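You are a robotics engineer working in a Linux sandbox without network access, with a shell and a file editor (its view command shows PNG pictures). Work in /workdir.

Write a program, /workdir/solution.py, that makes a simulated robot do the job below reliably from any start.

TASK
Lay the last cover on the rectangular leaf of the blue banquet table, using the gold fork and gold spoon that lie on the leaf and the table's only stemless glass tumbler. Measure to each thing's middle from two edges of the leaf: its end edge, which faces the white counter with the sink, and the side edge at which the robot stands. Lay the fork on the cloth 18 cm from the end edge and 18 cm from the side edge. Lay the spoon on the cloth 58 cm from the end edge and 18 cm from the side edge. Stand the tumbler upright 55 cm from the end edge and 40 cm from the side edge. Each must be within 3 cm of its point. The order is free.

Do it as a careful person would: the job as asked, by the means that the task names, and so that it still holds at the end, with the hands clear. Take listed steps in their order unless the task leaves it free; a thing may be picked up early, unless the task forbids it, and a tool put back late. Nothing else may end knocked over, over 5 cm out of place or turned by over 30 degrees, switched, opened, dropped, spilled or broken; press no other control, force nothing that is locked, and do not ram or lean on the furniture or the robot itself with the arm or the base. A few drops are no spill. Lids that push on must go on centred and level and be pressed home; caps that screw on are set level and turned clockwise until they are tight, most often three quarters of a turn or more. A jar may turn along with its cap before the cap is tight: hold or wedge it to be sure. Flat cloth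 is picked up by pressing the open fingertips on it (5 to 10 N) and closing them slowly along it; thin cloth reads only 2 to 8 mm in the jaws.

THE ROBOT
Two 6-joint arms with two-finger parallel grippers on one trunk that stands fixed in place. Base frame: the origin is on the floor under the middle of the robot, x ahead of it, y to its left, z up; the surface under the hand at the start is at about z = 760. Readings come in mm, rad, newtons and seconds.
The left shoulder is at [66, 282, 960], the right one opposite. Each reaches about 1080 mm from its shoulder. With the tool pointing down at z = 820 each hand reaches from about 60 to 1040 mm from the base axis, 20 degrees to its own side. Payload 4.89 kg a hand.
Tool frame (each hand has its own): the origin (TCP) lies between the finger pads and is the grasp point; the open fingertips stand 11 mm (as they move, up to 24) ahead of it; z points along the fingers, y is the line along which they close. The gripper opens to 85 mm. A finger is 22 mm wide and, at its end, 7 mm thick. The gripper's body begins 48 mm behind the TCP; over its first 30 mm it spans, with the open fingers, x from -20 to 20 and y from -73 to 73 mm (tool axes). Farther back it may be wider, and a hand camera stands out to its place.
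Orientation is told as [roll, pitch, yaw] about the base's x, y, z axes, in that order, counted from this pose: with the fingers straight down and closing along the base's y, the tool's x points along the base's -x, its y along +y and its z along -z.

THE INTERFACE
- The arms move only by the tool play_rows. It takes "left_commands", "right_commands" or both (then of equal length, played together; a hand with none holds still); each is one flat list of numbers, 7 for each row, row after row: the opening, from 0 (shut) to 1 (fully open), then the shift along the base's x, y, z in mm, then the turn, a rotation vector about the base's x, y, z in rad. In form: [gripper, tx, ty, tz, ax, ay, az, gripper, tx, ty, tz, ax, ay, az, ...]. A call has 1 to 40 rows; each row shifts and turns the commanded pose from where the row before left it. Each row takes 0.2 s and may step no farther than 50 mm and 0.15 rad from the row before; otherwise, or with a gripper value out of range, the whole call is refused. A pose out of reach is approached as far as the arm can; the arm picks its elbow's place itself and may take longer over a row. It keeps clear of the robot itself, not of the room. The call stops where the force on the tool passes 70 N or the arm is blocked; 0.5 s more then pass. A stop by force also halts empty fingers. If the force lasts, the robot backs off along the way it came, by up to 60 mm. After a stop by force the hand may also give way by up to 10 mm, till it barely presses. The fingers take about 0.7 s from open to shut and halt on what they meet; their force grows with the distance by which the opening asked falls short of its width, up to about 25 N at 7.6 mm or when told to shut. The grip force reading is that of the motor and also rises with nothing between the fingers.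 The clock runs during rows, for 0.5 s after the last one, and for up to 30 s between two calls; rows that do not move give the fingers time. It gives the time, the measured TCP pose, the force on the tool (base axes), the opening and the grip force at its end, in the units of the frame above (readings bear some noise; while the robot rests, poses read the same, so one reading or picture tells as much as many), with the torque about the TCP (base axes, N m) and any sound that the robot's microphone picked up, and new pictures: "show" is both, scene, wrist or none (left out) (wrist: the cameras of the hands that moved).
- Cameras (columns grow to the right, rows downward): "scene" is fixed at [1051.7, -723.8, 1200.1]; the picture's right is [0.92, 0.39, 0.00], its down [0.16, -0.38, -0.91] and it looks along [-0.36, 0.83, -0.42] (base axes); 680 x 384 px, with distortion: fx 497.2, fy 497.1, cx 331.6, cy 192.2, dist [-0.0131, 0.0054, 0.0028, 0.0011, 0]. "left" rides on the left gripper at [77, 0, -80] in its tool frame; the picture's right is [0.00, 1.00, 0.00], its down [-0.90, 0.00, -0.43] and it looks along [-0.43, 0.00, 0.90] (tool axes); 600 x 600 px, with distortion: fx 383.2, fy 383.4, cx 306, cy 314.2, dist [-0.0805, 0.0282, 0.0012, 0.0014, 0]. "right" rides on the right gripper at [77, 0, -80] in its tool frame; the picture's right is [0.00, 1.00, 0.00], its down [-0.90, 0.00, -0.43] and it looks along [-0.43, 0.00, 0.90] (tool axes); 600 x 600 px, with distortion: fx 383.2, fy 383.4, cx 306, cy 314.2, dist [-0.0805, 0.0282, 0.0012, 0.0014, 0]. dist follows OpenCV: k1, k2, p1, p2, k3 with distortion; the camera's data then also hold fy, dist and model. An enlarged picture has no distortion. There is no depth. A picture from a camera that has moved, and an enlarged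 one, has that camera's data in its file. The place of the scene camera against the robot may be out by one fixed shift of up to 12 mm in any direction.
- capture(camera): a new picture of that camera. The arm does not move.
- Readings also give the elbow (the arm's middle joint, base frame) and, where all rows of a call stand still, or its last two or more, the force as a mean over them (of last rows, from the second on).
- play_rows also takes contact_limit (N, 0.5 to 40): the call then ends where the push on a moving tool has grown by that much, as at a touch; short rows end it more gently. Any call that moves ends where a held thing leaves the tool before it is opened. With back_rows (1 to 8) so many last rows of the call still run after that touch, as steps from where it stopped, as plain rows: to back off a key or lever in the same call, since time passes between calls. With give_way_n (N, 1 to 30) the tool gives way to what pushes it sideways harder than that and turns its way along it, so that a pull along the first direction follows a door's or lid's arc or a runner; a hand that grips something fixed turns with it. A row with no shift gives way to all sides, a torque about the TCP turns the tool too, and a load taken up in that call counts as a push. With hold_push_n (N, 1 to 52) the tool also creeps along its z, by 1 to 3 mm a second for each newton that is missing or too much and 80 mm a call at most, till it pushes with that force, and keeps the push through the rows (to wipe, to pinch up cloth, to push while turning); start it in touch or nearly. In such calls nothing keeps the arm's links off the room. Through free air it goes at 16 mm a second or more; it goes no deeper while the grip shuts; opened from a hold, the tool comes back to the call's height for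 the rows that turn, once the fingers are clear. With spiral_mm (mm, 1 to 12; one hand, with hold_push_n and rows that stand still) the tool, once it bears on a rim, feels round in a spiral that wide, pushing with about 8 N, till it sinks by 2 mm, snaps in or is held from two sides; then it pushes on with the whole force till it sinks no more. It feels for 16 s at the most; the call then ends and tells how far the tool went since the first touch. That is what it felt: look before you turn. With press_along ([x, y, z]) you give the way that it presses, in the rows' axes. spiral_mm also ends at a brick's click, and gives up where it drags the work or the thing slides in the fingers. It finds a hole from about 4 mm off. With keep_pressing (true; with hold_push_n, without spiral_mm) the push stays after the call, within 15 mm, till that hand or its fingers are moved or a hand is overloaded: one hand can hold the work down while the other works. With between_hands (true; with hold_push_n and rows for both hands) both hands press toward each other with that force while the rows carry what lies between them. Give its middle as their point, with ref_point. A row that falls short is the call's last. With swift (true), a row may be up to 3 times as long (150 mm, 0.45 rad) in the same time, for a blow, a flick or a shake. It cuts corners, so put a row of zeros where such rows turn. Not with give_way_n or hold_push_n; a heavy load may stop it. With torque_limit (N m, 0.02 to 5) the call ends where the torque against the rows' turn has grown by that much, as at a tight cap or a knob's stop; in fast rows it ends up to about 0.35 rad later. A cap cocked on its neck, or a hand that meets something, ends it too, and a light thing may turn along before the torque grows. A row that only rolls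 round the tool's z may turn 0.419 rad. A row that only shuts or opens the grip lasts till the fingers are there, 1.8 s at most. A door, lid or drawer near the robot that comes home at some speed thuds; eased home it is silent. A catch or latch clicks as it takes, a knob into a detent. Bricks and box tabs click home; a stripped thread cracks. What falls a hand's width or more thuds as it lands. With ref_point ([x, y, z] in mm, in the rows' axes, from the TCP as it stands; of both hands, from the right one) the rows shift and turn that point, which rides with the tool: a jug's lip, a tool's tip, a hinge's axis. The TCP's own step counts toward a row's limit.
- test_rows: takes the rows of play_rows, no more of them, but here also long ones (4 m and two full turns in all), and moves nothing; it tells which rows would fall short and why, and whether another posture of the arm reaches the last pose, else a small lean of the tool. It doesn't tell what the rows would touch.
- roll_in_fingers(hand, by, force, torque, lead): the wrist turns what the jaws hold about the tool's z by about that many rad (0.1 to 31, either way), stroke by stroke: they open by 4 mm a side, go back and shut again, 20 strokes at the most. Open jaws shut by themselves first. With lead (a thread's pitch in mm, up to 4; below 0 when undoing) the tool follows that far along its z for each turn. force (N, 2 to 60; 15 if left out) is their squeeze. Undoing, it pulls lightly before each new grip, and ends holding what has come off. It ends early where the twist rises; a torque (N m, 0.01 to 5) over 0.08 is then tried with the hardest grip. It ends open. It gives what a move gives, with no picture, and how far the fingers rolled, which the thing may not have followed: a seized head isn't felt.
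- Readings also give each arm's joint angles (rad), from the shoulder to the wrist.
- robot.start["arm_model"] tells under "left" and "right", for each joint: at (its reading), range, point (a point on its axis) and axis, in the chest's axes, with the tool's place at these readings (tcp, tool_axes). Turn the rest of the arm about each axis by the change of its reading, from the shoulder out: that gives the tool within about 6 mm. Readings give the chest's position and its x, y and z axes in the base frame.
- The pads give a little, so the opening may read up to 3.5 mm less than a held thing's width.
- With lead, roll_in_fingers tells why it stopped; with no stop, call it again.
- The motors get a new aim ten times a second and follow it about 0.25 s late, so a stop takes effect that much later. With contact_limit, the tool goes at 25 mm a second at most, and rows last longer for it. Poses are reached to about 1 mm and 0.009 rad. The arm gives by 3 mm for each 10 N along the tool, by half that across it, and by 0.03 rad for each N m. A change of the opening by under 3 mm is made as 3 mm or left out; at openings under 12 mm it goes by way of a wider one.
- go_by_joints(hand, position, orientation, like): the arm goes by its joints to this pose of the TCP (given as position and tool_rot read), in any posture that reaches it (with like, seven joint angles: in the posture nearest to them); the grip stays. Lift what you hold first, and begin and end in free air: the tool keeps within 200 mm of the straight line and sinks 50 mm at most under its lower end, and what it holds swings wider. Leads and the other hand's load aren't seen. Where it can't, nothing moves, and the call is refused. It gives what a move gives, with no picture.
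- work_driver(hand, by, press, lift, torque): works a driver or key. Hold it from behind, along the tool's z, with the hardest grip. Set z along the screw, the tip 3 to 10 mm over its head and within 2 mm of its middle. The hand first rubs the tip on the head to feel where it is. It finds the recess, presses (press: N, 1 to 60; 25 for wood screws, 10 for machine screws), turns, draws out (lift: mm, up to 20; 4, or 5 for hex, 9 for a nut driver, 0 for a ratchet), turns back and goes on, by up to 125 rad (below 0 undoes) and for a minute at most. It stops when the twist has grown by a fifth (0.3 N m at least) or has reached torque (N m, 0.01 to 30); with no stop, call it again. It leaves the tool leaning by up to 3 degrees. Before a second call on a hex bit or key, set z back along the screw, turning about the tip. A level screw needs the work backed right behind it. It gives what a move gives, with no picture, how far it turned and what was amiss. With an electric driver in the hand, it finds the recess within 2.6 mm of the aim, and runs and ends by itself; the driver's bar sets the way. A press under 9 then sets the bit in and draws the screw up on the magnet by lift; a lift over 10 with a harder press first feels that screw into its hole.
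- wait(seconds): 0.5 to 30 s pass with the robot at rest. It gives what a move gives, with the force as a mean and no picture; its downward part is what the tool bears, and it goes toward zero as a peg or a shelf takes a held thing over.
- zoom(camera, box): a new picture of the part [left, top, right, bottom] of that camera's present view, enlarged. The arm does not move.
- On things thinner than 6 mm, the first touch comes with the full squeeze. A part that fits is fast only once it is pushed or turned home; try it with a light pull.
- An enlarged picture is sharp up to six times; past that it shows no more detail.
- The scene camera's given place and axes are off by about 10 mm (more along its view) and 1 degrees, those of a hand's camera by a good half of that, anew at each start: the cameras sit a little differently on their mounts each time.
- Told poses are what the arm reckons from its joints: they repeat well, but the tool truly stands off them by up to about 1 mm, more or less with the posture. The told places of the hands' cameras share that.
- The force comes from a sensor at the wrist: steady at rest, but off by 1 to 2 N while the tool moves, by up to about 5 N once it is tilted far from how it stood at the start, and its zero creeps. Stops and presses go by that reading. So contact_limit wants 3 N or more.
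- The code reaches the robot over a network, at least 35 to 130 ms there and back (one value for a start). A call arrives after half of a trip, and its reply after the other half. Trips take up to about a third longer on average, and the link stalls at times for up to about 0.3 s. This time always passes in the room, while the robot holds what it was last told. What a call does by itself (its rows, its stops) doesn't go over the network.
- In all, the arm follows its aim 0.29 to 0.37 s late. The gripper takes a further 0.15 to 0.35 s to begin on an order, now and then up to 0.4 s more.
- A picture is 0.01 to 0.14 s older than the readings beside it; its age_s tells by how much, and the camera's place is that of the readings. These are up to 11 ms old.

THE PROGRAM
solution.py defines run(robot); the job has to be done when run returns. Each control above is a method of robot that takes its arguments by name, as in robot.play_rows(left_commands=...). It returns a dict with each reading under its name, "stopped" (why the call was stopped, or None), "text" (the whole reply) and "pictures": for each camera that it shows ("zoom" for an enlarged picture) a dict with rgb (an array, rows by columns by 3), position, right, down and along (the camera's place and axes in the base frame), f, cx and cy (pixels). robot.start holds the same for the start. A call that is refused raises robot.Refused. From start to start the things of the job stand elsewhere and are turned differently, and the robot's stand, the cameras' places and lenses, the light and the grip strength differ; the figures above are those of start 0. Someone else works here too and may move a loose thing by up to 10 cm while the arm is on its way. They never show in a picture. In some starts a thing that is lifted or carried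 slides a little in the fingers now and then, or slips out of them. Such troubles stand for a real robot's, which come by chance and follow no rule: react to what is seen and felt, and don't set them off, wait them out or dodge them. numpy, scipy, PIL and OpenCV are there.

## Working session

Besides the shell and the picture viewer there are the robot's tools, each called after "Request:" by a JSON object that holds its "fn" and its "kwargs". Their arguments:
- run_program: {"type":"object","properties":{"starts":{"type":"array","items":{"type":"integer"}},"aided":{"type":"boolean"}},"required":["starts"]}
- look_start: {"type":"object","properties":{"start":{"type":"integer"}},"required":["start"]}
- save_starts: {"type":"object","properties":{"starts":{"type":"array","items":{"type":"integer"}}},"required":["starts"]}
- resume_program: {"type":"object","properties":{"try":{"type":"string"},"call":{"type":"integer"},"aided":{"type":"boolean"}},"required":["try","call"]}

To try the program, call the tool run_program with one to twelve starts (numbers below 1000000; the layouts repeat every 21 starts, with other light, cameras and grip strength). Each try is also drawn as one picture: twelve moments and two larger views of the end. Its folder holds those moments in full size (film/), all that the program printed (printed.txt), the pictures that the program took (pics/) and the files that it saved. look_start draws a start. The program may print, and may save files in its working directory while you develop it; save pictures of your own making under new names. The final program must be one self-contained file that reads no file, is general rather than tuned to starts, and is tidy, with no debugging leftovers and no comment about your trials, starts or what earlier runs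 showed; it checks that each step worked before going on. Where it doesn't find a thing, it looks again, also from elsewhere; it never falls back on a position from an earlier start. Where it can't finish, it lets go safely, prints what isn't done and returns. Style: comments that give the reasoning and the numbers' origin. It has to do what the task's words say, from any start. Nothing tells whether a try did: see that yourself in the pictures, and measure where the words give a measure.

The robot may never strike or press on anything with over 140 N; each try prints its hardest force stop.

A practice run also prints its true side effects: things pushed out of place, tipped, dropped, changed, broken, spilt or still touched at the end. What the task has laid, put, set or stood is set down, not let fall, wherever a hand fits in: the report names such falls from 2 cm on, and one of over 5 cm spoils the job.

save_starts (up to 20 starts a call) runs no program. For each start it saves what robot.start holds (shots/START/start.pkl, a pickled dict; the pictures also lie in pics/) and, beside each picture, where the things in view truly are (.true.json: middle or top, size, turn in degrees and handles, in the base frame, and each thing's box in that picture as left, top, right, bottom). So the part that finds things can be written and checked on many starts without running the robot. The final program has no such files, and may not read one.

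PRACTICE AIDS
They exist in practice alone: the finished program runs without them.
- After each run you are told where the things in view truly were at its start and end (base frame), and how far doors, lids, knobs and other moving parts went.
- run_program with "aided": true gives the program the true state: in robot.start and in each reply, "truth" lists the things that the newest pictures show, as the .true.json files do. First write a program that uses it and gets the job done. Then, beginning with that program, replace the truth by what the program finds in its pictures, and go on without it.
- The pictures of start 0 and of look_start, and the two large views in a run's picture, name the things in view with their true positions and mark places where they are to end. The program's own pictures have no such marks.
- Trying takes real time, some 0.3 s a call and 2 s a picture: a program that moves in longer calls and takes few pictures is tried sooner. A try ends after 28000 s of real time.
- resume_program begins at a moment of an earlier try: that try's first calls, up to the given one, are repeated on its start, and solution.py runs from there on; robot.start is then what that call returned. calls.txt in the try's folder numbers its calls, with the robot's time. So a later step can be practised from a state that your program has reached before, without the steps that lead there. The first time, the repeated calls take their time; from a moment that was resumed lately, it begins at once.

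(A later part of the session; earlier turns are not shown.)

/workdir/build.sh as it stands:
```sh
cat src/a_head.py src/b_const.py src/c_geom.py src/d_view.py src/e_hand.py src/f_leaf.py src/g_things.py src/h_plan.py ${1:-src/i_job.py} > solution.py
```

```bash
cd /workdir && cat src/f_leaf.py
```

```text
# ======================================================================================
# Finding the leaf
# ======================================================================================

class Leaf:
    """The leaf's corner, from which the task measures.

    Seen from above, the end edge leaves that corner a quarter turn to the left of the side
    edge.  That holds wherever round the corner the robot stands.
    """

    def __init__(self, corner, angle):
        self.corner, self.angle = corner, angle
        self.axes = np.array([heading(angle), left_of(heading(angle))])

    def point(self, from_end, from_side):
        return self.corner + np.array([from_end, from_side]) @ self.axes

    def measure(self, xy):
        return (xy - self.corner) @ self.axes.T

    def holds(self, xy):
        """Whether points lie on the cloth, and no farther from the side edge than an arm reaches."""
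        from_end, from_side = np.moveaxis(self.measure(xy), -1, 0)
        return (from_end > 0) & (from_side > -30) & (from_side < 740)

    def spots(self):
        """Places on the leaf, which is 700 mm wide, with room for a piece to turn."""
        return [self.point(a, b) for a in range(120, 700, 70) for b in range(120, 500, 70)]


def brink_points(view):
    """Places where the cloth ends sharply against the warmer floor, and their outward normals.

    Only edges that face away from the camera count: from there the hanging cloth is hidden
    and the outline is the top's own.  The borders of sunlight are too soft to pass.
    """
    grid = Grid(view.camera.position[:2] - 600, view.camera.position[:2] + 600, 1.5)
    image, seen = view.plan(grid, TABLE_Z)
    tone = cv2.GaussianBlur(warmth(image), (0, 0), 1.2)
    tone[cv2.erode(seen.astype(np.uint8), np.ones((7, 7))) == 0] = np.nan
    slope = np.stack(np.gradient(tone, grid.cell)[::-1], -1)
    steepness = np.nan_to_num(np.linalg.norm(slope, axis=2))
    steep = steepness > 0.006
    points, normals = grid.points[steep], slope[steep] / steepness[steep, None]
    keep = ((points - view.camera.position[:2]) * normals).sum(1) > (
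        np.tan(deg(8)) * (view.camera.position[2] - TABLE_Z))
    for side in (-1, 1):
        keep &= steepness[steep] >= grid.sample(steepness, points + side * grid.cell * normals)
    # A step, not a line: tile joints and cutlery have the same ground on both sides.
    for gap in (8, 20):
        keep &= (grid.sample(tone, points + gap * normals)
                 - grid.sample(tone, points - gap * normals)) > 0.03
    return points[keep], normals[keep]


def find_leaf(views):
    """The leaf, from the best pair of square edges that end in one corner; else None."""
    points, normals = map(np.concatenate, zip(*[brink_points(view) for view in views]))

    def facing(angle):
        return points[normals @ heading(angle) > np.cos(deg(20))]

    def lines(angle):
        """Offsets of the three fullest lines with this outward normal."""
        counts = np.histogram(facing(angle) @ heading(angle), np.arange(-1500, 1501, 2))[0]
        counts = cv2.GaussianBlur(counts[None].astype(np.float32), (0, 0), 1.5)
        return [2 * column - 1499 for _, column in peaks(counts, 3, 10)]

    def on_edge(leaf, edge):
        """Points on the side edge (0) or the end edge (1), and how far from the corner."""
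        near = facing(bearing(-leaf.axes[1 - edge]))
        local = leaf.measure(near)
        close = abs(local[:, 1 - edge]) < 6
        return near[close], local[close, edge]

    def seen_lengths(leaf):
        """How much of each edge shows, less what runs on past the corner, in mm."""
        lengths = []
        for edge in (0, 1):
            counts = np.histogram(on_edge(leaf, edge)[1], np.arange(-200, EDGE_SPAN + 1, 10))[0]
            lengths.append(10 * ((counts[20:] > 2).sum() - 2 * (counts[:18] > 2).sum()))
        return lengths

    # The table lies ahead of the robot, so the corner opens away from it.
    guesses = [Leaf(-end * heading(angle) - side * left_of(heading(angle)), angle)
               for angle in deg(np.arange(-135, 45, 1.0))
               for end in lines(angle + np.pi) for side in lines(angle - np.pi / 2)]
    leaf = max(guesses, key=lambda g: np.prod(np.maximum(seen_lengths(g), 0)))
    if min(seen_lengths(leaf)) < 200:
        return None
    for _ in range(2):
        side, end = (near[(along > 20) & (along < EDGE_SPAN)]
                     for near, along in (on_edge(leaf, 0), on_edge(leaf, 1)))

        def misses(x):
            trial = Leaf(x[:2], x[2])
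            return np.r_[trial.measure(side)[:, 1], trial.measure(end)[:, 0]]

        x = least_squares(misses, [*leaf.corner, leaf.angle], loss="soft_l1").x
        leaf = Leaf(x[:2], x[2])
    return Leaf(leaf.point(*CLOTH_OVERHANG), leaf.angle)
```

```bash
cd /workdir && cat src/g_things.py
```

```text
# ======================================================================================
# Finding the things
# ======================================================================================

class Thing:
    """Where one of the three things is; a piece of cutlery's head points along angle."""

    def __init__(self, kind, xy, angle=0.0, score=0.0):
        self.kind, self.xy, self.angle, self.score = kind, np.asarray(xy, float), angle, score

    def placed(self, local):
        """Points given in the thing's own frame, in the base frame."""
        axes = np.array([heading(self.angle), left_of(heading(self.angle))])
        return np.c_[self.xy + local[:, :2] @ axes, TABLE_Z + local[:, 2]]

    def discs(self):
        """Upright cylinders that cover the thing: rows of x, y, top and radius."""
        if self.kind == "tumbler":
            return np.array([[*self.xy, RIM_Z, TUMBLER_RADIUS]])
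        along = np.linspace(-95, 95, 20)
        half_width, height = (np.interp(along, PROFILES[self.kind][0], row)
                              for row in PROFILES[self.kind][1:])
        return np.c_[self.placed(np.c_[along, 0 * along, height]), np.maximum(half_width, 6)]

    def gap(self, other):
        """The free distance between two things, seen from above."""
        mine, theirs = self.discs()[:, None], other.discs()
        return (np.linalg.norm((mine - theirs)[..., :2], axis=2) - mine[..., 3] - theirs[:, 3]).min()


def probes(kind):
    """Points on a piece and just beside it, with weights that add up to +1 and to -1.

    Every cross-section counts alike, so that a bowl alone does not pass for a spoon.
    """
    along, half_width, height = PROFILES[kind]
    grid = Grid((-112, -32), (113, 33), 2.0)
    inside = abs(grid.points[..., 1]) <= np.interp(grid.points[..., 0], along, half_width, -1, -1)
    gap = grid.cell * cv2.distanceTransform((~inside).astype(np.uint8), cv2.DIST_L2, 3)
    beside = (gap > 2) & (gap < 11)
    points = grid.points[inside | beside]
    share = inside / np.maximum(inside.sum(0), 1)
    weights = share / share.sum() - beside / beside.sum()
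    return np.c_[points, np.interp(points[:, 0], along, height)], weights[inside | beside]


def gold_plan(view, grid):
    """How much warmer each cell is than the cloth round it, from 0 to 1; NaN where unseen."""
    image, seen = view.plan(grid, CUTLERY_Z)
    if not seen.any():
        return np.full(seen.shape, np.nan, np.float32)
    tone = warmth(image)
    # The cloth's tone is the median over 120 mm, of which a spoon's bowl fills a fifth.
    levels = np.clip(128 + 200 * np.where(seen, tone, np.median(tone[seen])), 0, 255)
    cloth = (cv2.medianBlur(levels.astype(np.uint8), int(60 / grid.cell) * 2 + 1) - 128.0) / 200
    return np.where(seen, np.clip((tone - cloth - 0.04) / 0.15, 0, 1), np.nan).astype(np.float32)


def find_cutlery(views, grid, allowed):
    """The fork and the spoon, by kind, as far as the views show them whole in allowed cells."""
    plans = [gold_plan(view, grid) for view in views]
    shapes = {kind: probes(kind) for kind in PROFILES}

    # Roughly, on one plan for all views: the best heading of either shape in every cell.
    gold = cv2.resize(merged(plans), None, fx=0.5, fy=0.5, interpolation=cv2.INTER_AREA)
    angles = deg(np.arange(0, 360, 5.0))
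    bins = (np.arange(-40, 42) - 0.5) * 2 * grid.cell
    scores = []
    for angle, (points, weights) in itertools.product(angles, shapes.values()):
        x, y, _ = Thing(None, (0, 0), angle).placed(points).T
        scores.append(cv2.filter2D(gold, -1, np.histogram2d(y, x, bins, weights=weights)[0],
                                   borderType=cv2.BORDER_CONSTANT))
    scores = np.array(scores)
    cells = grid.points[::2, ::2][:gold.shape[0], :gold.shape[1]]
    rough = scores.max(0) * allowed(cells)

    def fitted(kind, xy, angle):
        """The best place near a guess, with the piece's heights taken into each view."""
        points, weights = shapes[kind]

        def seen_gold(x, among):
            spots = Thing(kind, x[:2], x[2] / 100).placed(points)
            return np.array([grid.sample(plan, view.onto(spots, CUTLERY_Z)) for view, plan in among])

        x = np.r_[xy, 100 * angle]
        shares = np.isfinite(seen_gold(x, zip(views, plans))).mean(1)
        among = [(views[i], plans[i]) for i in np.argsort(-shares)[:3]]
        best = minimize(lambda x: -merged(seen_gold(x, among)) @ weights, x, method="Nelder-Mead",
                        options=dict(initial_simplex=x + 5 * np.eye(4, 3), xatol=0.3, fatol=0.003))
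        seen = np.isfinite(seen_gold(best.x, among)).any(0)
        whole = min(seen[weights > 0].mean(), seen[weights < 0].mean()) > 0.92
        return Thing(kind, best.x[:2], best.x[2] / 100, -best.fun * whole)

    pieces = []
    for row, column in peaks(rough, 6, int(15 / grid.cell)):
        xy, angle = cells[row, column], angles[scores[:, row, column].argmax() // len(shapes)]
        if rough[row, column] > 0.3 and all(p.gap(Thing("fork", xy, angle)) > 0 for p in pieces):
            piece = max((fitted(kind, xy, angle + turn) for kind in shapes for turn in (0, np.pi)),
                        key=lambda p: p.score)
            if piece.score > 0.6:
                pieces.append(piece)
    return {piece.kind: piece for piece in sorted(pieces, key=lambda p: p.score)}


def rim_plan(view, grid):
    """How much each cell at the rim's height looks like a thin dark line; NaN where unseen."""
    image, seen = view.plan(grid, RIM_Z)
    grey = np.log(image.mean(2) + 20)
    size = int(4 / grid.cell) * 2 + 1
    dark = cv2.morphologyEx(grey, cv2.MORPH_BLACKHAT, np.ones((size, size), np.uint8))
    return np.where(seen, np.clip(dark / 0.25, 0, 1), np.nan).astype(np.float32)


def find_tumbler(views, grid, allowed):
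    """The tumbler, or None.

    Clear glass shows little, but its rim is a dark line.  Only a rim of this size at this
    height is a circle of the right radius in the plan, which leaves out the stemmed glasses.
    """
    plans = [rim_plan(view, grid) for view in views]
    span = np.arange(-36, 37) * grid.cell
    off_rim = abs(np.hypot(span, span[:, None]) - RIM_RADIUS)
    on, beside = off_rim < 2.5, abs(off_rim - 7) < 2
    rough = cv2.filter2D(merged(plans), -1, on / on.sum() - beside / beside.sum()) * allowed(grid.points)
    spokes = heading(deg(np.arange(0, 360, 5.0))).T
    radii = RIM_RADIUS + np.arange(-6, 6.1, 0.5)

    def circle(plan, xy):
        """The rim's middle in one view and the share of it that shows; None if it is no rim."""
        for _ in range(2):
            dark = grid.sample(plan, xy + spokes[:, None] * radii[:, None])
            dark = cv2.blur(np.nan_to_num(dark), (5, 1))
            seen = dark.max(1) > 0.25
            if seen.mean() < 0.55:
                return None
            rim = (xy + spokes * radii[dark.argmax(1), None])[seen]
            fit = least_squares(lambda x: np.linalg.norm(rim - x[:2], axis=1) - x[2],
                                [*xy, RIM_RADIUS], loss="cauchy")
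            xy = fit.x[:2]
        share = (abs(fit.fun) < 1.2).sum() / len(spokes)
        return (xy, share) if share > 0.5 and abs(fit.x[2] - RIM_RADIUS) < 2.5 else None

    found = []
    for cell in peaks(rough, 4, int(20 / grid.cell)):
        circles = [c for c in (circle(plan, grid.points[cell]) for plan in plans) if c]
        if circles:
            middles, shares = zip(*circles)
            found.append(Thing("tumbler", np.average(middles, 0, shares), score=sum(shares)))
    return max(found, key=lambda thing: thing.score, default=None)


def still_there(view, thing):
    """Whether a view from just over a thing, which hides part of it, shows it in its place."""
    grid = Grid(thing.xy - 130, thing.xy + 130, 1.0)
    if thing.kind == "tumbler":
        seen = find_tumbler([view], grid, lambda xy: 1.0)
        log("     last look", seen and ((seen.xy - thing.xy).round(1), round(seen.score, 2)))  # DEBUG
        return seen is not None and np.linalg.norm(seen.xy - thing.xy) < 6
    points, weights = probes(thing.kind)
    gold = grid.sample(gold_plan(view, grid), view.onto(thing.placed(points), CUTLERY_Z))
    on, beside = (gold[part & np.isfinite(gold)] for part in (weights > 0, weights < 0))
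    log("     last look", on.size, round(on.mean() - beside.mean(), 2))  # DEBUG
    return on.size > 0 and on.mean() - beside.mean() > 0.45
```

```bash
cd /workdir && cat src/h_plan.py
```

```text
# ======================================================================================
# Planning a move
# ======================================================================================

class Grip:
    """How one kind of thing is held."""

    def __init__(self, open_to, shut_to, holds, approach, lift):
        self.open_to, self.shut_to, self.holds = open_to, shut_to, holds
        self.approach, self.lift = approach, lift


# Cutlery is taken by its neck, which reads 8 to 12 mm in the jaws.
CUTLERY_GRIP = Grip(open_to=26.0, shut_to=0.0, holds=(3.0, 17.0), approach=25.0, lift=15.0)
# The tumbler's belly is wider than the jaws, so it is taken 15 mm under its rim, where it
# measures 79 mm.  Asking for 68 mm gives the full squeeze and no more travel than that needs.
TUMBLER_GRIP = Grip(open_to=MAX_OPENING, shut_to=68.0, holds=(73.0, 84.0), approach=35.0, lift=12.0)
# Two fingers apart, behind a piece's neck, draw it along without turning it.
RAKE = Grip(open_to=34.0, shut_to=None, holds=None, approach=25.0, lift=0.0)
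# Shut fingers let it turn, but they can come at it aslant, which reaches farther.
HOOK = Grip(open_to=0.0, shut_to=None, holds=None, approach=25.0, lift=0.0)


class Move:
    """One hand takes one thing at pick, and goes with it through the poses of route."""

    def __init__(self, hand, thing, grip, pick, route):
        self.hand, self.thing, self.grip, self.pick, self.route = hand, thing, grip, pick, route

    def thing_at(self, pose):
        """Where the thing is when the hand that holds it is at this pose."""
        turn = pose[3] - self.pick[3]
        x, y = self.thing.xy - self.pick[:2]
        return Thing(self.thing.kind, pose[:2] + x * heading(turn) + y * left_of(heading(turn)),
                     self.thing.angle + turn)

    def is_clear(self, others):
        """Whether hand and thing keep off the others from the approach to the release."""
        if not others:
            return True
        poses = self.hand.path(self.pick, self.route, 100.0)
        # A thing that lies tight against another only has to come no nearer.
        gap = min(15.0, min(self.thing.gap(other) for other in others) - 1)
        return (all(self.thing_at(pose).gap(other) > gap for pose in poses for other in others)
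                and all(clearance(pose, self.grip.open_to, others) > 2 for pose in [self.pick, *poses]))


def clearance(pose, opening, things):
    """The least distance from the hand to the things; the hand is taken as a set of balls."""
    y, tip = opening / 2 + PAD_THICKNESS / 2, tip_length(opening)
    finger = [(x, y, tip - 3, 4) for x in (-8, 0, 8)] + [(0, y + 10, -15, 22), (0, 50, -60, 33)]
    body = [(0, 0, -80, 50), (0, 0, -140, 55), (85, 0, -95, 28)]
    balls = np.array(finger + [(x, -y, z, r) for x, y, z, r in finger] + body)
    centres = (pose[:3] + balls[:, :3] @ tool_axes(pose).T)[:, None]
    discs = np.concatenate([thing.discs() for thing in things])
    beside = np.linalg.norm(centres[..., :2] - discs[:, :2], axis=2) - discs[:, 3]
    above = centres[..., 2] - discs[:, 2]
    return (np.hypot(np.maximum(beside, 0), np.maximum(above, 0)) - balls[:, 3:]).min()


def viewing_pose(point, turn, distance, off_fingers):
    """The pose that has a point before its camera, so far off the fingers' direction."""
    pose = np.r_[point, turn]
    sight = CAMERA_AT + distance * np.array([-np.sin(off_fingers), 0, np.cos(off_fingers)])
    return shifted(pose, -tool_axes(pose) @ sight)


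def close_look(thing, pose):
    """A pose over a grip's, and turned like it, from which the whole thing shows.

    At 210 mm and 22 degrees a piece lies between the picture's top and the fingers.  A hand
    that is pitched far forward goes higher, so that it looks down by 40 degrees at least.
    """
    point = at_height(thing.xy, RIM_Z if thing.kind == "tumbler" else CUTLERY_Z)
    return viewing_pose(point, pose[3:], 210.0, min(deg(22), deg(50) - pose[5]))


def wide_look(hand, xy):
    """A pose from which the cloth shows for 200 mm round a point; pitched if that is far."""
    for pitch in deg(np.arange(0, 36, 5)):
        pose = viewing_pose(at_height(xy, TABLE_Z), (hand.outlook(xy), 0, pitch),
                            420 / np.cos(pitch + deg(13)), deg(13))
        if hand.reaches(pose):
            break
    return pose


def within_reach(hand, grip, pose):
    return hand.reaches(pose) and hand.reaches(raised(pose, grip.approach))


def last_look(grip, pose):
    """The pose from which the hand feels its way down: its camera is still 60 mm over the grip."""
    return raised(pose, max(grip.approach, 60 - (tool_axes(pose) @ CAMERA_AT)[2]))


def neck_pose(piece, along, turn, lean, pitch):
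    """The jaws round a piece, so far from its middle, their lowest corner just over the cloth."""
    places, _, heights = PROFILES[piece.kind]
    neck = piece.placed(np.array([[along, 0, np.interp(along, places, heights) - 2]]))[0]
    pose = np.r_[neck, piece.angle + turn, lean, pitch]
    fingers = tool_axes(pose)[:, 2]
    too_low = TABLE_Z + TIP_GAP - neck[2] - tip_corners(pose, CUTLERY_GRIP.open_to)[:, 2].min()
    return shifted(pose, fingers * too_low / fingers[2])


def cutlery_grips(hands, piece, goal):
    """Hand, pick and place for a piece, the most upright first.

    Tilting the fingers outward adds reach.  Both ends get the same tilt, so the piece stays
    level.  A lean lifts one fingertip, which past 12 degrees has little pad under the neck.
    Grips off the middle are for a piece that lies tight beside the other; it is lower there,
    so they have no lean.
    """
    def cost(option):
        hand, along, turn, lean, pitch = option
        far = max(np.linalg.norm(end.xy - hand.base[:2]) for end in (piece, goal))
        return abs(along) / 30 + 2 * abs(lean) + abs(pitch) + turn / 20 + far / 2000

    options = [(hand, along, turn, lean, pitch) for hand, along, turn, lean, pitch in itertools.product(
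        hands, (0, -25, -50), (0, np.pi), deg(np.arange(-12, 13, 3)), deg(np.arange(-30, 31, 5)))
        if along == 0 or lean == 0]
    for hand, *shape in sorted(options, key=cost):
        pick = neck_pose(piece, *shape)
        if within_reach(hand, CUTLERY_GRIP, pick):
            place = neck_pose(goal, *shape)
            if within_reach(hand, CUTLERY_GRIP, place):
                yield hand, pick, place


def tumbler_grips(hands, leaf, tumbler, goal):
    """Hand, pick and place for the tumbler, the best first.

    Pitched forward, the wrist comes lower than the tall things that stand round the free part
    of the table.  So the hand is swung about the tumbler to keep the wrist off that border,
    and pitched further where that buys room to swing.
    """
    def cost(hand, pose):
        bends = hand.joints(pose)[2]
        room = (FREE_PART - leaf.measure(bends[:, :2])).min(1) + (bends[:, 2] - TALL_Z) / 2
        return max(WRIST_ROOM - room.min(), 0) / 150 + 0.1 * abs(pose[3] - hand.outlook(pose))

    options = []
    for hand, pitch in itertools.product(hands, deg(np.arange(20, 66, 5))):
        ends = []
        for end in (tumbler, goal):
            poses = [np.array([*end.xy, RIM_Z, hand.outlook(end.xy) + swing, 0, pitch])
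                     for swing in deg(np.arange(-50, 51, 5))]
            ends.append(min((pose for pose in poses if within_reach(hand, TUMBLER_GRIP, pose)),
                            key=lambda pose: cost(hand, pose), default=None))
        if all(end is not None for end in ends):
            options.append((pitch + cost(hand, ends[0]), hand, *ends))
    return [option[1:] for option in sorted(options, key=lambda option: option[0])]


def plan_carry(hands, leaf, thing, goal, others):
    """A move that carries a thing to a goal, round the others and not over them; or None."""
    if any(goal.gap(other) < 25 for other in others):
        return None
    if thing.kind == "tumbler":
        grip, grips = TUMBLER_GRIP, tumbler_grips(hands, leaf, thing, goal)
    else:
        grip, grips = CUTLERY_GRIP, cutlery_grips(hands, thing, goal)
    grips = (g for g in grips
             if not others or min(clearance(end, grip.open_to, others) for end in g[1:]) > 2)
    detours = sorted(leaf.spots(), key=lambda xy: np.linalg.norm([xy - thing.xy, xy - goal.xy], axis=1).sum())
    for hand, pick, place in itertools.islice(grips, 3):
        routes = [[place]] + [[np.r_[xy, end[2:]], place] for xy in detours for end in (pick, place)]
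        for route in routes:
            move = Move(hand, thing, grip, pick, route)
            if all(map(hand.reaches, route)) and move.is_clear(others):
                return move
    return None


def drag_pose(piece, grip, along, across, yaw, pitch):
    """The fingertips on the cloth just beyond a piece, which is to be drawn against across."""
    places, half_widths, heights = PROFILES[piece.kind]
    # The fingers slope back over the piece; 6 mm more allow for the error of its place.
    beyond = (np.interp(along, places, half_widths) + 6
              + np.interp(along, places, heights) * np.tan(pitch))
    pose = np.array([*piece.xy + along * heading(piece.angle), TABLE_Z + TIP_GAP, yaw, 0, pitch])
    corners = tip_corners(pose, grip.open_to)
    lowest = corners[np.argsort(corners[:, 2])[:2]]
    beyond += np.ptp(lowest[:, :2] @ across) / 2
    return shifted(pose, at_height(beyond * across, 0) - lowest.mean(0))


def plan_drag(hands, piece, others):
    """A move that draws a piece some 50 mm nearer, where it is too far to grip; or None.

    Fingers that are pitched forward reach 100 mm farther than those that can grip it.  Past
    45 degrees the camera would come down on the cloth.  If the middle is out of reach even
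    so, the nearer end is drawn in.
    """
    holds = [(RAKE, 0)] + [(HOOK, along) for along in (0, -30, 25, -60, 60, -80, 80)]
    for (grip, along), pitch, hand in itertools.product(holds, deg(np.arange(25, 46, 2.5)), hands):
        outlook = hand.outlook(piece.xy + along * heading(piece.angle))
        across = left_of(heading(piece.angle))
        across = across * np.sign(across @ heading(outlook))
        slant = 0 if grip is RAKE else np.clip(wrap(outlook - bearing(across)), -deg(45), deg(45))
        pose = drag_pose(piece, grip, along, across, bearing(across) + slant, pitch)
        move = Move(hand, piece, grip, pose, [shifted(pose, at_height(-70 * across, 0))])
        if hand.reaches(pose) and move.is_clear(others):
            return move
    return None
```

```bash
cd /workdir && cat src/i_job.py
```

```text
# ======================================================================================
# The job
# ======================================================================================

def log(*a): print(*a, file=open("log.txt", "a"))  # DEBUG
def carry(move):
    """Grip the thing, carry it just over the cloth and set it down.

    It never goes higher than it must, so a slip from the fingers does no harm.
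    """
    hand, grip, kind = move.hand, move.grip, move.thing.kind

    def check_hold(when):
        log("   ", when, hand.read("opening"), hand.read("wrist_force"))  # DEBUG
        if not grip.holds[0] < hand.read("opening") < grip.holds[1]:
            raise Setback(f"the jaws read {hand.read('opening'):.1f} mm {when} the {kind}")

    hand.grip(grip.shut_to)
    try:
        check_hold("on closing round")
        hand.move(raised(move.pick, grip.lift), speed=FEEL_SPEED)
        check_hold("after lifting")
        hand.move(*[raised(pose, grip.lift) for pose in move.route], speed=CARRY_SPEED)
        check_hold("after carrying")
    finally:
        # Whatever is still held goes down to the height it came from before the jaws open.
        if hand.read("opening") > grip.holds[0] and hand.pose[2] > move.pick[2] + 1:
            hand.feel(np.r_[hand.pose[:2], move.pick[2], hand.pose[3:]], 3.0)
        hand.grip(grip.open_to)


def drag(move):
    """Draw the piece along with the fingertips, and ease off it."""
    hand, end = move.hand, move.route[-1]
    short = hand.feel(end, 8.0)
    hand.move(hand.pose + 0.2 * (move.pick - end), speed=CARRY_SPEED)
    if short > 10:
        raise Setback(f"the {move.thing.kind} met something while it was drawn nearer")


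class Job:
    def __init__(self, robot):
        self.hands = [Hand(robot, "left"), Hand(robot, "right")]
        self.leaf = None
        self.things = {}  # by kind, as last seen

    # ---- Looking ----

    def rest(self, *hands):
        """Take the hands up and to their own sides, clear of the table and of each other."""
        for hand in hands:
            pose = np.array([500, 450 * hand.outward, 1100, 0, 0, 0], float)
            stopped = play({hand: hand.way_to(pose)})
            if stopped:
                raise Setback(f"the {hand.side} hand was stopped: {stopped}")

    def look_with(self, hand, pose):
        self.rest(*[other for other in self.hands if other is not hand])
        return look_from({hand: pose})

    def look_at(self, xy):
        hand = min(self.hands, key=lambda hand: np.linalg.norm(xy - hand.base[:2]))
        return self.look_with(hand, wide_look(hand, xy))

    def spot(self, views, middle, radius):
        """Note which of the three things the views show round a point; returns their kinds."""
        grid = Grid(middle - radius, middle + radius, 1.5)
        found = find_cutlery(views, grid, self.leaf.holds)
        tumbler = find_tumbler(views, grid, self.leaf.holds)
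        if tumbler:
            found["tumbler"] = tumbler
        # Nothing is moved by much more than 100 mm, so a find farther off is something else.
        found = {kind: thing for kind, thing in found.items()
                 if np.linalg.norm(self.things.get(kind, thing).xy - thing.xy) < 160}
        self.things.update(found)
        log("  saw", {k: (self.leaf.measure(t.xy).round(1).tolist(), round(np.degrees(wrap(t.angle - self.leaf.angle))), round(float(t.score), 2)) for k, t in found.items()})  # DEBUG
        return set(found)

    def survey(self):
        """Find the leaf and what lies on it."""
        for hand in self.hands:
            hand.view()
        views = []
        for stations in SURVEY:
            views += look_from({hand: np.array([x, y, z, 0, 0, deg(pitch)])
                                for hand, (x, y, z, pitch) in zip(self.hands, stations)})
        self.leaf = find_leaf(views)
        if self.leaf is None:
            raise Setback("the leaf's corner was not found")
        log("leaf", self.leaf.corner.round(1), np.degrees(self.leaf.angle).round(2))  # DEBUG
        # Now that it is known roughly, look at each edge from where it shows best.
        for point in ((150, 250), (430, 130)):
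            views += self.look_at(self.leaf.point(*point))
        self.leaf = find_leaf(views) or self.leaf
        log("leaf", self.leaf.corner.round(1), np.degrees(self.leaf.angle).round(2))  # DEBUG
        self.spot(views, self.leaf.point(600, 330), 680)

    def search(self, kind, last_seen=None):
        """Look for a thing where it was last, then all over the leaf."""
        self.things.pop(kind, None)
        places = [self.leaf.point(*point) for point in SEARCH]
        if last_seen is not None:
            places = [last_seen] + sorted(places, key=lambda xy: np.linalg.norm(xy - last_seen))
        for xy in places:
            if kind in self.spot(self.look_at(xy), xy, 400):
                return
        print(f"The {kind} is nowhere to be seen.")

    # ---- Deciding ----

    def goal(self, kind):
        """As in any cover, the cutlery lies square to the side edge with its handles toward it."""
        return Thing(kind, self.leaf.point(*GOALS[kind]), self.leaf.angle + np.pi / 2)

    def miss(self, kind):
        if kind not in self.things:
            return np.inf
        return np.linalg.norm(self.things[kind].xy - self.goal(kind).xy)

    def pending(self):
        return [kind for kind in GOALS if self.miss(kind) > ACCEPTED_MISS]

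    def moves(self):
        """Moves that help, the most direct first; None for each that is not possible.

        The tumbler comes last, so that no hand has to work beside it once it stands.
        """
        todo = [(thing, [other for other in self.things.values() if other is not thing])
                for thing in map(self.things.get, self.pending()) if thing]
        for thing, others in todo:
            if self.one_hand_does(thing):
                yield plan_carry(self.hands, self.leaf, thing, self.goal(thing.kind), others)
            else:
                yield plan_drag(self.hands, thing, others)
        # A thing that is in the way, or has to change hands, is first put where neither holds.
        for thing, others in todo:
            taken = others + [self.goal(other.kind) for other in others]

            def well_placed(place, room):
                return all(place.gap(other) > room for other in taken) and self.one_hand_does(place)

            if not well_placed(thing, 30):
                for xy in sorted(self.leaf.spots(), key=lambda xy: np.linalg.norm(xy - thing.xy)):
                    aside = Thing(thing.kind, xy, thing.angle)
                    if well_placed(aside, 40):
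                        yield plan_carry(self.hands, self.leaf, thing, aside, others)

    def one_hand_does(self, thing):
        return thing.kind == "tumbler" or any(cutlery_grips(self.hands, thing, self.goal(thing.kind)))

    # ---- Doing ----

    def look_closely(self, hand, thing, pose):
        """Measure a thing from just over a grip's pose; returns whether it showed there."""
        views = self.look_with(hand, close_look(thing, pose))
        if thing.kind in self.spot(views, thing.xy, 260):
            return True
        self.search(thing.kind, thing.xy)
        return False

    def make(self, move):
        """Make a move, unless a last look shows that it has to be planned afresh."""
        hand, kind, grip = move.hand, move.thing.kind, move.grip
        log(kind, hand.side, "hook" if grip is HOOK else "rake" if grip is RAKE else "", np.r_[move.pick[:3], np.degrees(move.pick[3:])].round().tolist(), len(move.route), round(hand.reading["time"]))  # DEBUG
        if not self.look_closely(hand, move.thing, move.pick):
            return
        seen, others = self.things[kind], [t for t in self.things.values() if t.kind != kind]
        shift, turn = seen.xy - move.thing.xy, wrap(seen.angle - move.thing.angle)
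        move = Move(hand, seen, grip, move.pick + [*shift, 0, turn, 0, 0], move.route)
        if np.linalg.norm(shift) > LAST_CORRECTION or abs(turn) > deg(5) or not move.is_clear(others):
            return

        hand.opening = grip.open_to
        hand.move(last_look(grip, move.pick), speed=FREE_SPEED / 2, settle=1, show="wrist")
        try:
            if not still_there(hand.view(), seen):
                raise Setback(f"the {kind} no longer shows under the fingers")
            short = hand.feel(move.pick, 4.0)
            if short > 3:
                raise Setback(f"the fingers met something {short:.0f} mm over the {kind}'s grip")
            drag(move) if grip in (RAKE, HOOK) else carry(move)
        except Setback as setback:
            print(f"Trying again: {setback}.")
            log("   !!", setback)  # DEBUG
        # Straight up off the thing, then see where it has come to lie.
        end = hand.pose
        self.things.pop(kind)
        hand.move(raised(end, grip.approach + 10), speed=CARRY_SPEED)
        self.look_closely(hand, move.thing_at(end), end)

    def inspect(self):
        """Measure all three once more from above."""
        unseen = set(GOALS)
        for kind in GOALS:
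            if kind in unseen:
                xy = self.things[kind].xy
                unseen -= self.spot(self.look_at(xy), xy, 400)
                if kind in unseen:
                    self.search(kind, xy)

    def work(self):
        for _ in range(MAX_STEPS):
            if not self.pending():
                self.inspect()
                if not self.pending():
                    return
            for kind in GOALS:
                if kind not in self.things:
                    self.search(kind)
            move = next(filter(None, self.moves()), None)
            if move is None:
                raise Setback("no safe move is left")
            self.make(move)


def run(robot):
    job = Job(robot)
    try:
        job.survey()
        job.work()
    except (Setback, robot.Refused) as setback:
        print(f"Giving up: {setback}.")
    job.rest(*job.hands)
    for kind in GOALS:
        if kind not in job.things:
            print(f"Not done: the {kind} was not found.")
        elif job.miss(kind) > 30:
            print(f"Not done: the {kind} is {job.miss(kind):.0f} mm from its point.")
```

```bash
cd /workdir && sh build.sh && cat t11.py && echo ------- && cat t9.py && echo ------ && cat lib.py off.py && ls runs | tail -40 && nproc
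```

```text
from t9 import *
import sys
kinds=sys.argv[1].split(',');lay=eval(sys.argv[2]);N=int(sys.argv[3])
rng=np.random.default_rng(1);tot=bad=0
for s in lay:
  for k in kinds:
    for rep in range(N):
        st,J=setup(s);t=J.things[k]
        n=S.Thing(k,t.xy+S.heading((rep+rng.uniform())*2*np.pi/N)*rng.uniform(60,95),t.angle+(k!='tumbler')*rng.uniform(-.25,.25));q=J.leaf.measure(n.xy)
        if not(q[1]>10 and q[0]>100 and all(n.gap(o)>5 for o in J.things.values() if o is not t) and np.linalg.norm(q-[962,-18])>200):continue
        J.things[k]=n;o,w,tm=simulate(st,J);tot+=1;fail=bool(J.pending());bad+=fail
        if w<35 or fail or len(o)>5 or tm>6: print(s,k,n.xy.round(),round(min(np.linalg.norm(n.xy-h.base[:2]) for h in J.hands)),round(np.degrees(n.angle-t.angle)),f'{tm:.1f}s',' | '.join(x.split()[0]+' '+x.split()[-1] for x in o))
print(tot,bad)
-------
# offline: plans for all layouts, with true clearances to the fixed neighbours
from off import *
import kin,sys
class Rb:
    def __init__(s,st): s.start=st
NM={'fork':'dinner fork','spoon':'soup spoon','tumbler':'water glass'}
def setup(s):
    st=load(s);J=S.Job(Rb(st));O,ea,eb=trueleaf(s);J.leaf=S.Leaf(O,S.bearing(ea));T=truth(s)
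    J.things={k:S.Thing(k,T[n]['centre'][:2],J.leaf.angle if k!='tumbler' else 0) for k,n in NM.items()}
    return st,J
def simulate(st,J,verbose=True):
    L=J.leaf.point;obs=[(L(1187,30),39,965),(L(971,30),45,835),(L(515,827),28,940),(L(962,-18),151,780)]
    A={h:kin.Arm(st,h) for h in('left','right')};out=[];worst=1e9;t=time.process_time()
    for _ in range(8):
        if not J.pending():break
        m=next(filter(None,J.moves()),None)
        if m is None: out.append('STUCK '+str(J.pending()));break
        poses=[m.pick]+m.hand.path(m.pick,m.route,100.)+[m.hand.drawn_in(S.close_look(m.thing,m.pick))]
        c=min(kin.clear(A[m.hand.side].balls(p[:3],S.tool_axes(p))[1],*o) for p in poses for o in obs);worst=min(worst,c)
        e=m.thing_at(m.route[-1])
        if m.grip is S.HOOK:  # turns about the far support
            t0=m.thing;u=S.heading(t0.angle);al=(m.pick[:2]-t0.xy)@u;pv=55 if al<5 else -97;d=(m.route[-1]-m.pick)[:2]*55/70
            P=t0.xy+pv*u;Q=t0.xy+al*u+d;u2=(Q-P)/np.linalg.norm(Q-P)*np.sign(al-pv);e=S.Thing(t0.kind,P-pv*u2,S.bearing(u2))
        J.things[e.kind]=e
        out.append(f"{e.kind[0]}{m.hand.side[0]}{'H' if m.grip is S.HOOK else 'R' if m.grip is S.RAKE else ''}{len(m.route)} y{np.degrees(S.wrap(m.pick[3])):.0f}>{np.degrees(S.wrap(m.route[-1][3])):.0f} l{np.degrees(m.pick[4]):.0f} p{np.degrees(m.pick[5]):.0f} c{c:.0f}")
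    return out,worst,time.process_time()-t
if __name__=='__main__':
    for s in range(21):
        st,J=setup(s);o,w,t=simulate(st,J);print(s,f'{t:.1f}s',' | '.join(o))
------
import pickle,cv2,numpy as np,json
def load(s): return pickle.load(open(f'shots/{s}/start.pkl','rb'))
def truth(s):
    T={}
    for c in ('scene','left','right'):
        for t in json.load(open(f'shots/{s}/pics/000_{c}.true.json'))['things']: T[t['name']]=t
    return T
def project(p,X):
    X=np.asarray(X,float)-np.asarray(p['position'])
    z=X@np.asarray(p['along']);x=X@np.asarray(p['right'])/z;y=X@np.asarray(p['down'])/z
    k1,k2,p1,p2,k3=p.get('dist',[0]*5)
    r2=x*x+y*y;g=1+r2*(k1+r2*(k2+r2*k3))
    u=x*g+2*p1*x*y+p2*(r2+2*x*x);v=y*g+p1*(r2+2*y*y)+2*p2*x*y
    bad=(z<=1)|(r2>2.5)
    return np.stack([np.where(bad,-1e4,p['f']*u+p['cx']),np.where(bad,-1e4,p.get('fy',p['f'])*v+p['cy'])],-1)
def ortho(p,x0,x1,y0,y1,z=760,res=1.):
    # rows: x growing downward; columns: y growing to the right
    xs=np.arange(x0,x1,res);ys=np.arange(y0,y1,res)
    X,Y=np.meshgrid(xs,ys,indexing='ij')
    uv=project(p,np.stack([X,Y,np.full_like(X,z)],-1)).astype(np.float32)
    return cv2.remap(p['rgb'],uv[...,0],uv[...,1],cv2.INTER_LINEAR)
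def loadpic(path):
    p=json.load(open(path[:-4]+'.json'));p['rgb']=np.ascontiguousarray(cv2.imread(path)[...,::-1])
    for k in('position','right','down','along'):p[k]=np.array(p[k])
    return p
import glob,time,numpy as np,cv2,pickle,os
import solution as S
from lib import load,truth,loadpic
from kin import leaf as trueleaf
from scipy.spatial.transform import Rotation as Rot
NOM=np.array([[0,1,0],[-.9027,0,-.4302],[-.4302,0,.9027]]).T
class FakeHand:
    def __init__(s,p,mount,opening=85.):
        c=S.Camera.told(p);s.R=c.axes@NOM.T;s.p=c.position-s.R@[77,0,-80.8];s.mount=mount;s.o=opening
    def read(s,n): return s.p if n=='position' else s.o
    def measured_axes(s): return s.R
def mounts(d):
    M={}
    for h in('left','right'):
        p=loadpic(f'{d}/pics/000_{h}.png');f=FakeHand(p,None)
        M[h]=S.fit_mount(S.Camera.told(p).in_frame(f.p,f.R))
    return M
def view(f,M,opening=85.):
    p=loadpic(f);v=S.View(FakeHand(p,M['left' if 'left' in f else 'right'],opening),p);v.name=f.split('/')[-1];return v
def views(d):
    M=mounts(d);return [view(f,M) for f in sorted(glob.glob(f'{d}/pics/*.png')) if 'scene' not in f]
np.set_printoptions(precision=1,suppress=True,linewidth=200)
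008_start1
009_start0
009_start1
009_start13
009_start19
009_start2
009_start28
009_start3
009_start34
009_start4
009_start5
009_start6
009_start7
010_start105
010_start106
011_start107
011_start108
011_start109
011_start110
011_start111
011_start112
011_start113
011_start114
011_start115
011_start116
012_start117
012_start118
012_start119
012_start120
012_start121
012_start122
012_start123
012_start124
012_start125
012_start127
012_start128
012_start129
013_start118
014_start105
015_start105
2
```

```bash
cd /workdir && ls runs/015_start105 runs/015_start105/film runs/015_start105/pics runs/012_start117 runs/012_start117/film && cat runs/012_start117/log.txt && cat runs/012_start117/printed.txt
```

```text
runs/012_start117:
calls.txt
film
film.png
log.txt
pics
printed.txt
solution.py

runs/012_start117/film:
00_0s.png
01_5s.png
02_13s.png
03_33s.png
04_38s.png
05_44s.png
06_51s.png
07_56s.png
08_62s.png
09_74s.png
10_86s.png
11_86s.png

runs/015_start105:
calls.txt
film
film.png
pics
printed.txt
solution.py

runs/015_start105/film:
00_110s.png
01_119s.png
02_119s.png
03_124s.png
04_124s.png
05_131s.png
06_131s.png
07_138s.png
08_138s.png
09_143s.png
10_143s.png
11_146s.png

runs/015_start105/pics:
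065_scene.json
065_scene.png
069_scene.json
069_scene.png
073_scene.json
073_scene.png
077_scene.json
077_scene.png
leaf [598.6 515. ] -90.02
leaf [598.6 515.1] -90.02
  saw {'fork': ([512.7, 373.4], 0, 0.85), 'spoon': ([478.2, 86.5], 0, 0.93), 'tumbler': ([865.9, 369.2], 90, 2.0)}
fork left  [967.0, 13.0, 793.0, 270.0, 12.0, 25.0] 1 18
  saw {'fork': ([515.2, 371.8], 0, 0.88)}
     last look 748 0.0
   !! the fork no longer shows under the fingers
  saw {'fork': ([524.5, 436.2], 13, 0.88)}
spoon right  [685.0, 37.0, 787.0, 270.0, 0.0, 0.0] 1 13
  saw {'spoon': ([476.9, 85.0], 0, 0.95)}
     last look 709 0.94
    on closing round 11.2 [-0.1, 0.2, 0.1]
    after lifting 10.8 [-0.2, 0.1, -0.7]
   !! the right hand was stopped: stopped in row 16 (right hand): the held thing left the tool; the commanded pose is now the measured one
  saw {'spoon': ([529.8, 133.1], 48, 0.91)}
spoon right  [731.0, -15.0, 787.0, 318.0, 0.0, 0.0] 1 60
  saw {'spoon': ([530.4, 133.6], 48, 0.91)}
     last look 691 0.92
    on closing round 11.2 [-0.3, 0.4, 1.2]
    after lifting 11.2 [0.4, 0.3, -0.8]
    after carrying 11.2 [-0.2, 0.0, -0.6]
  saw {'spoon': ([576.3, 179.0], 90, 0.88)}
Trying again: the fork no longer shows under the fingers.
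Trying again: the right hand was stopped: stopped in row 16 (right hand): the held thing left the tool; the commanded pose is now the measured one.
Giving up: no safe move is left.
Not done: the fork is 429 mm from its point.
Not done: the tumbler is 317 mm from its point.
```

View /workdir/runs/015_start105/film.png

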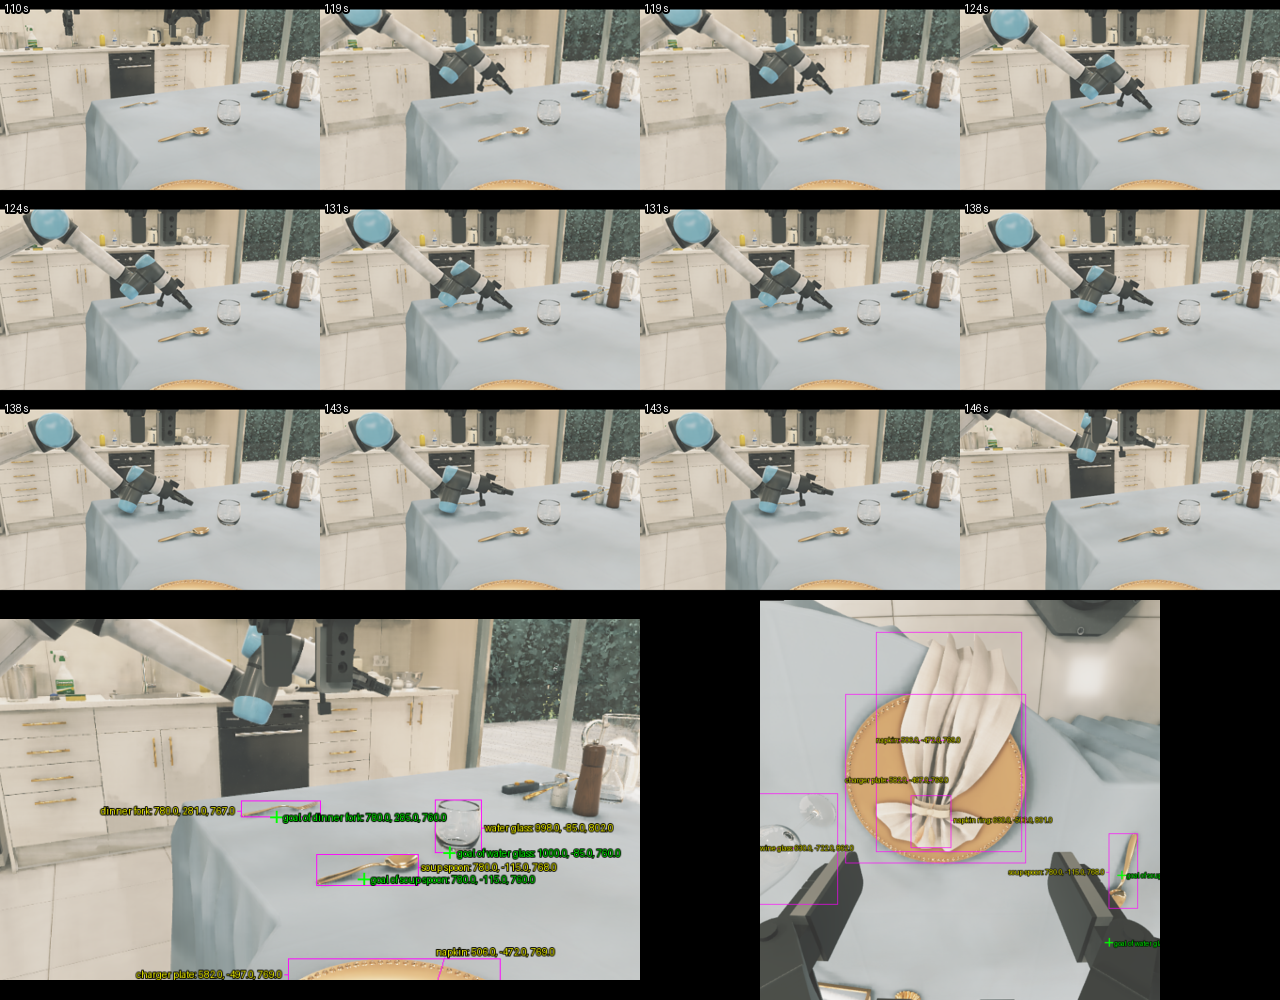

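View /workdir/runs/015_start105/pics/073_scene.png

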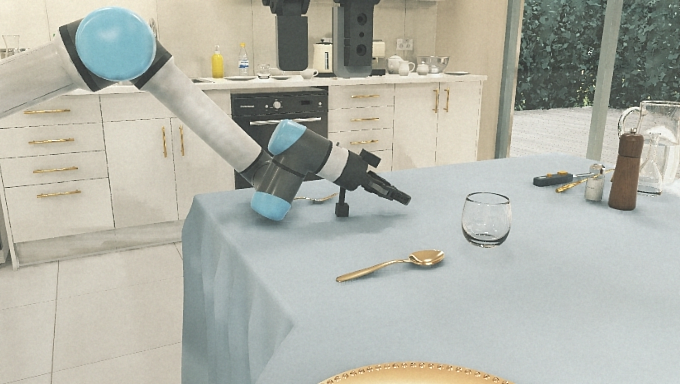

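```bash
cd /workdir && cat kin.py && python3 -c "
import cv2,glob,numpy as np
fs=sorted(glob.glob('runs/012_start117/film/*.png'))
ims=[cv2.imread(f) for f in fs[2:8]]
print(ims[0].shape)
cv2.imwrite('tmp/m.png',np.vstack([np.hstack(ims[i:i+2]) for i in (0,2,4)]))
"
```

```text
from lib import *
from scipy.spatial.transform import Rotation as Rot
R0=np.diag([-1.,1,-1]);UP=np.array([0,0,1.])
def ori(az,tilt,roll=0): return Rot.from_euler('ZYZ',[az,-tilt,roll]).as_matrix()@R0
class Arm:
    def __init__(s,start,h):
        m=start['arm_model'][h];C=np.array(start['chest axes']).T;c=np.array(start['chest position'])
        P=np.array(m['point'])@C.T+c;ax=np.array(m['axis'])@C.T;tcp=C@m['tcp']+c
        s.base=np.array([*P[0,:2],P[1,2]]);n=ax[1]/np.linalg.norm(ax[1])
        flat=lambda v:np.linalg.norm(v-(v@n)*n)
        W=P[5]+ax[5]*((P[6]-P[5])@ax[5])
        s.upper,s.fore,s.wrist=flat(P[3]-P[1]),flat(P[4]-P[3]),flat(W-P[4])
        s.off=(W-s.base)@n;s.offf=(P[4]-s.base)@n;s.tool=np.linalg.norm(tcp-W)
    def solve(s,p,R):
        z=R[:,2];W=p-s.tool*z;d=W-s.base;r=np.hypot(*d[:2])
        a=np.arctan2(d[1],d[0])-np.arcsin(np.clip(s.off/r,-1,1))
        u=np.array([np.cos(a),np.sin(a),0]);n=np.cross(UP,u)
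        k=np.cross(z,n);sk=np.linalg.norm(k);k/=sk
        P6=W-s.wrist*k;P5=P6-(s.off-s.offf)*n
        x,y=(P5-s.base)@u,P5[2]-s.base[2];D=np.hypot(x,y)
        e=np.arctan2(y,x)+np.arccos(np.clip((s.upper**2+D*D-s.fore**2)/(2*s.upper*D),-1,1))
        E=s.base+s.upper*(np.cos(e)*u+np.sin(e)*UP)+s.offf*n
        return s.upper+s.fore-D,E,P5,P6,W,n
    def balls(s,p,R):
        sp,E,P5,P6,W,n=s.solve(p,R)
        B=[(*(E+t*(P5-E)),45) for t in np.linspace(0,1,12)]
        o=np.sign(s.off)*n
        B+=[(*(P5+t*o),45) for t in(-20,40,80,127)]
        k=(W-P6)/s.wrist
        B+=[(*(P6+t*k),45) for t in(-20,50,100)]
        B+=[(*(p-t*R[:,2]),45) for t in(262,200,150,100)]
        B+=[(*(p+R@[85,0,-95]),35)]
        return sp,np.array(B)
def clear(B,c,r,top):
    dh=np.maximum(np.hypot(*(B[:,:2]-c).T)-r,0);dv=np.maximum(B[:,2]-top,0)
    return (np.hypot(dh,dv)-B[:,3]).min()
def leaf(s):
    T=truth(s)
    if T['dinner fork']['yaw']==0: return np.array([335.,-150]),np.array([1.,0]),np.array([0,1.])
    return np.array([600.,T['charger plate']['centre'][1]+962]),np.array([0,-1.]),np.array([1.,0])
if __name__=='__main__':
    d=load(0);A={h:Arm(d,h) for h in('left','right')};print(vars(A['left']),vars(A['right']))
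    print(A['right'].solve(np.array([800.3,-302,900.2]),ori(0,.695)))
    for tl,x in((0,980),(20,1060),(40,1120),(55,1140)): print(tl,[round(A['left'].solve(np.array([x-e,300,835.]),ori(0,np.radians(tl)))[0],1) for e in(0,10)])
    for s in range(21):
        T=truth(s);O,ea,eb=leaf(s);L=lambda a,b:O+a*ea+b*eb
        g=np.array(T['water glass']['centre'][:2]);goal=L(550,400);h='left' if ea[0] else 'right';arm=A[h]
        obs=[(L(1187,30),39,965),(L(971,30),45,835),(L(515,827),28,940)]
        def best(p,tl):
            o=[];az0=np.arctan2(*(p-arm.base[:2])[::-1])
            for ph in range(-60,61,5):
                sp,B=arm.balls(np.r_[p,845],ori(az0+np.radians(ph),np.radians(tl)))
                if sp>4:o.append((round(min(clear(B,*x) for x in obs)),ph,round(sp)))
            return max(o) if o else None
        r=[(tl,best(g,tl),best(goal,tl)) for tl in range(0,66,5)]
        print(s,round(np.linalg.norm(g-arm.base[:2])),round(np.linalg.norm(goal-arm.base[:2])),'min tilt',[min([x[0] for x in r if x[i]],default=None) for i in(1,2)],[(t,a) for t,a,b in r if a and b][:3])
        if s in(7,13):print('   goal',[(t,b) for t,a,b in r if a and b][:3])
        for nm,G in(('dinner fork',L(180,180)),('soup spoon',L(580,180))):
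            c=np.array(T[nm]['centre'][:2]);o={}
            for hh,ar in A.items():
                mt=lambda p:min([t for t in range(0,61,1) if ar.solve(np.r_[p,775],ori(np.arctan2(*(p-ar.base[:2])[::-1]),np.radians(t)))[0]>3],default=None)
                o[hh[0]]=(mt(c),mt(G))
            if min((99 if None in v else max(v)) for v in o.values())>0: print('      ',nm,c,o)
(400, 640, 3)
```

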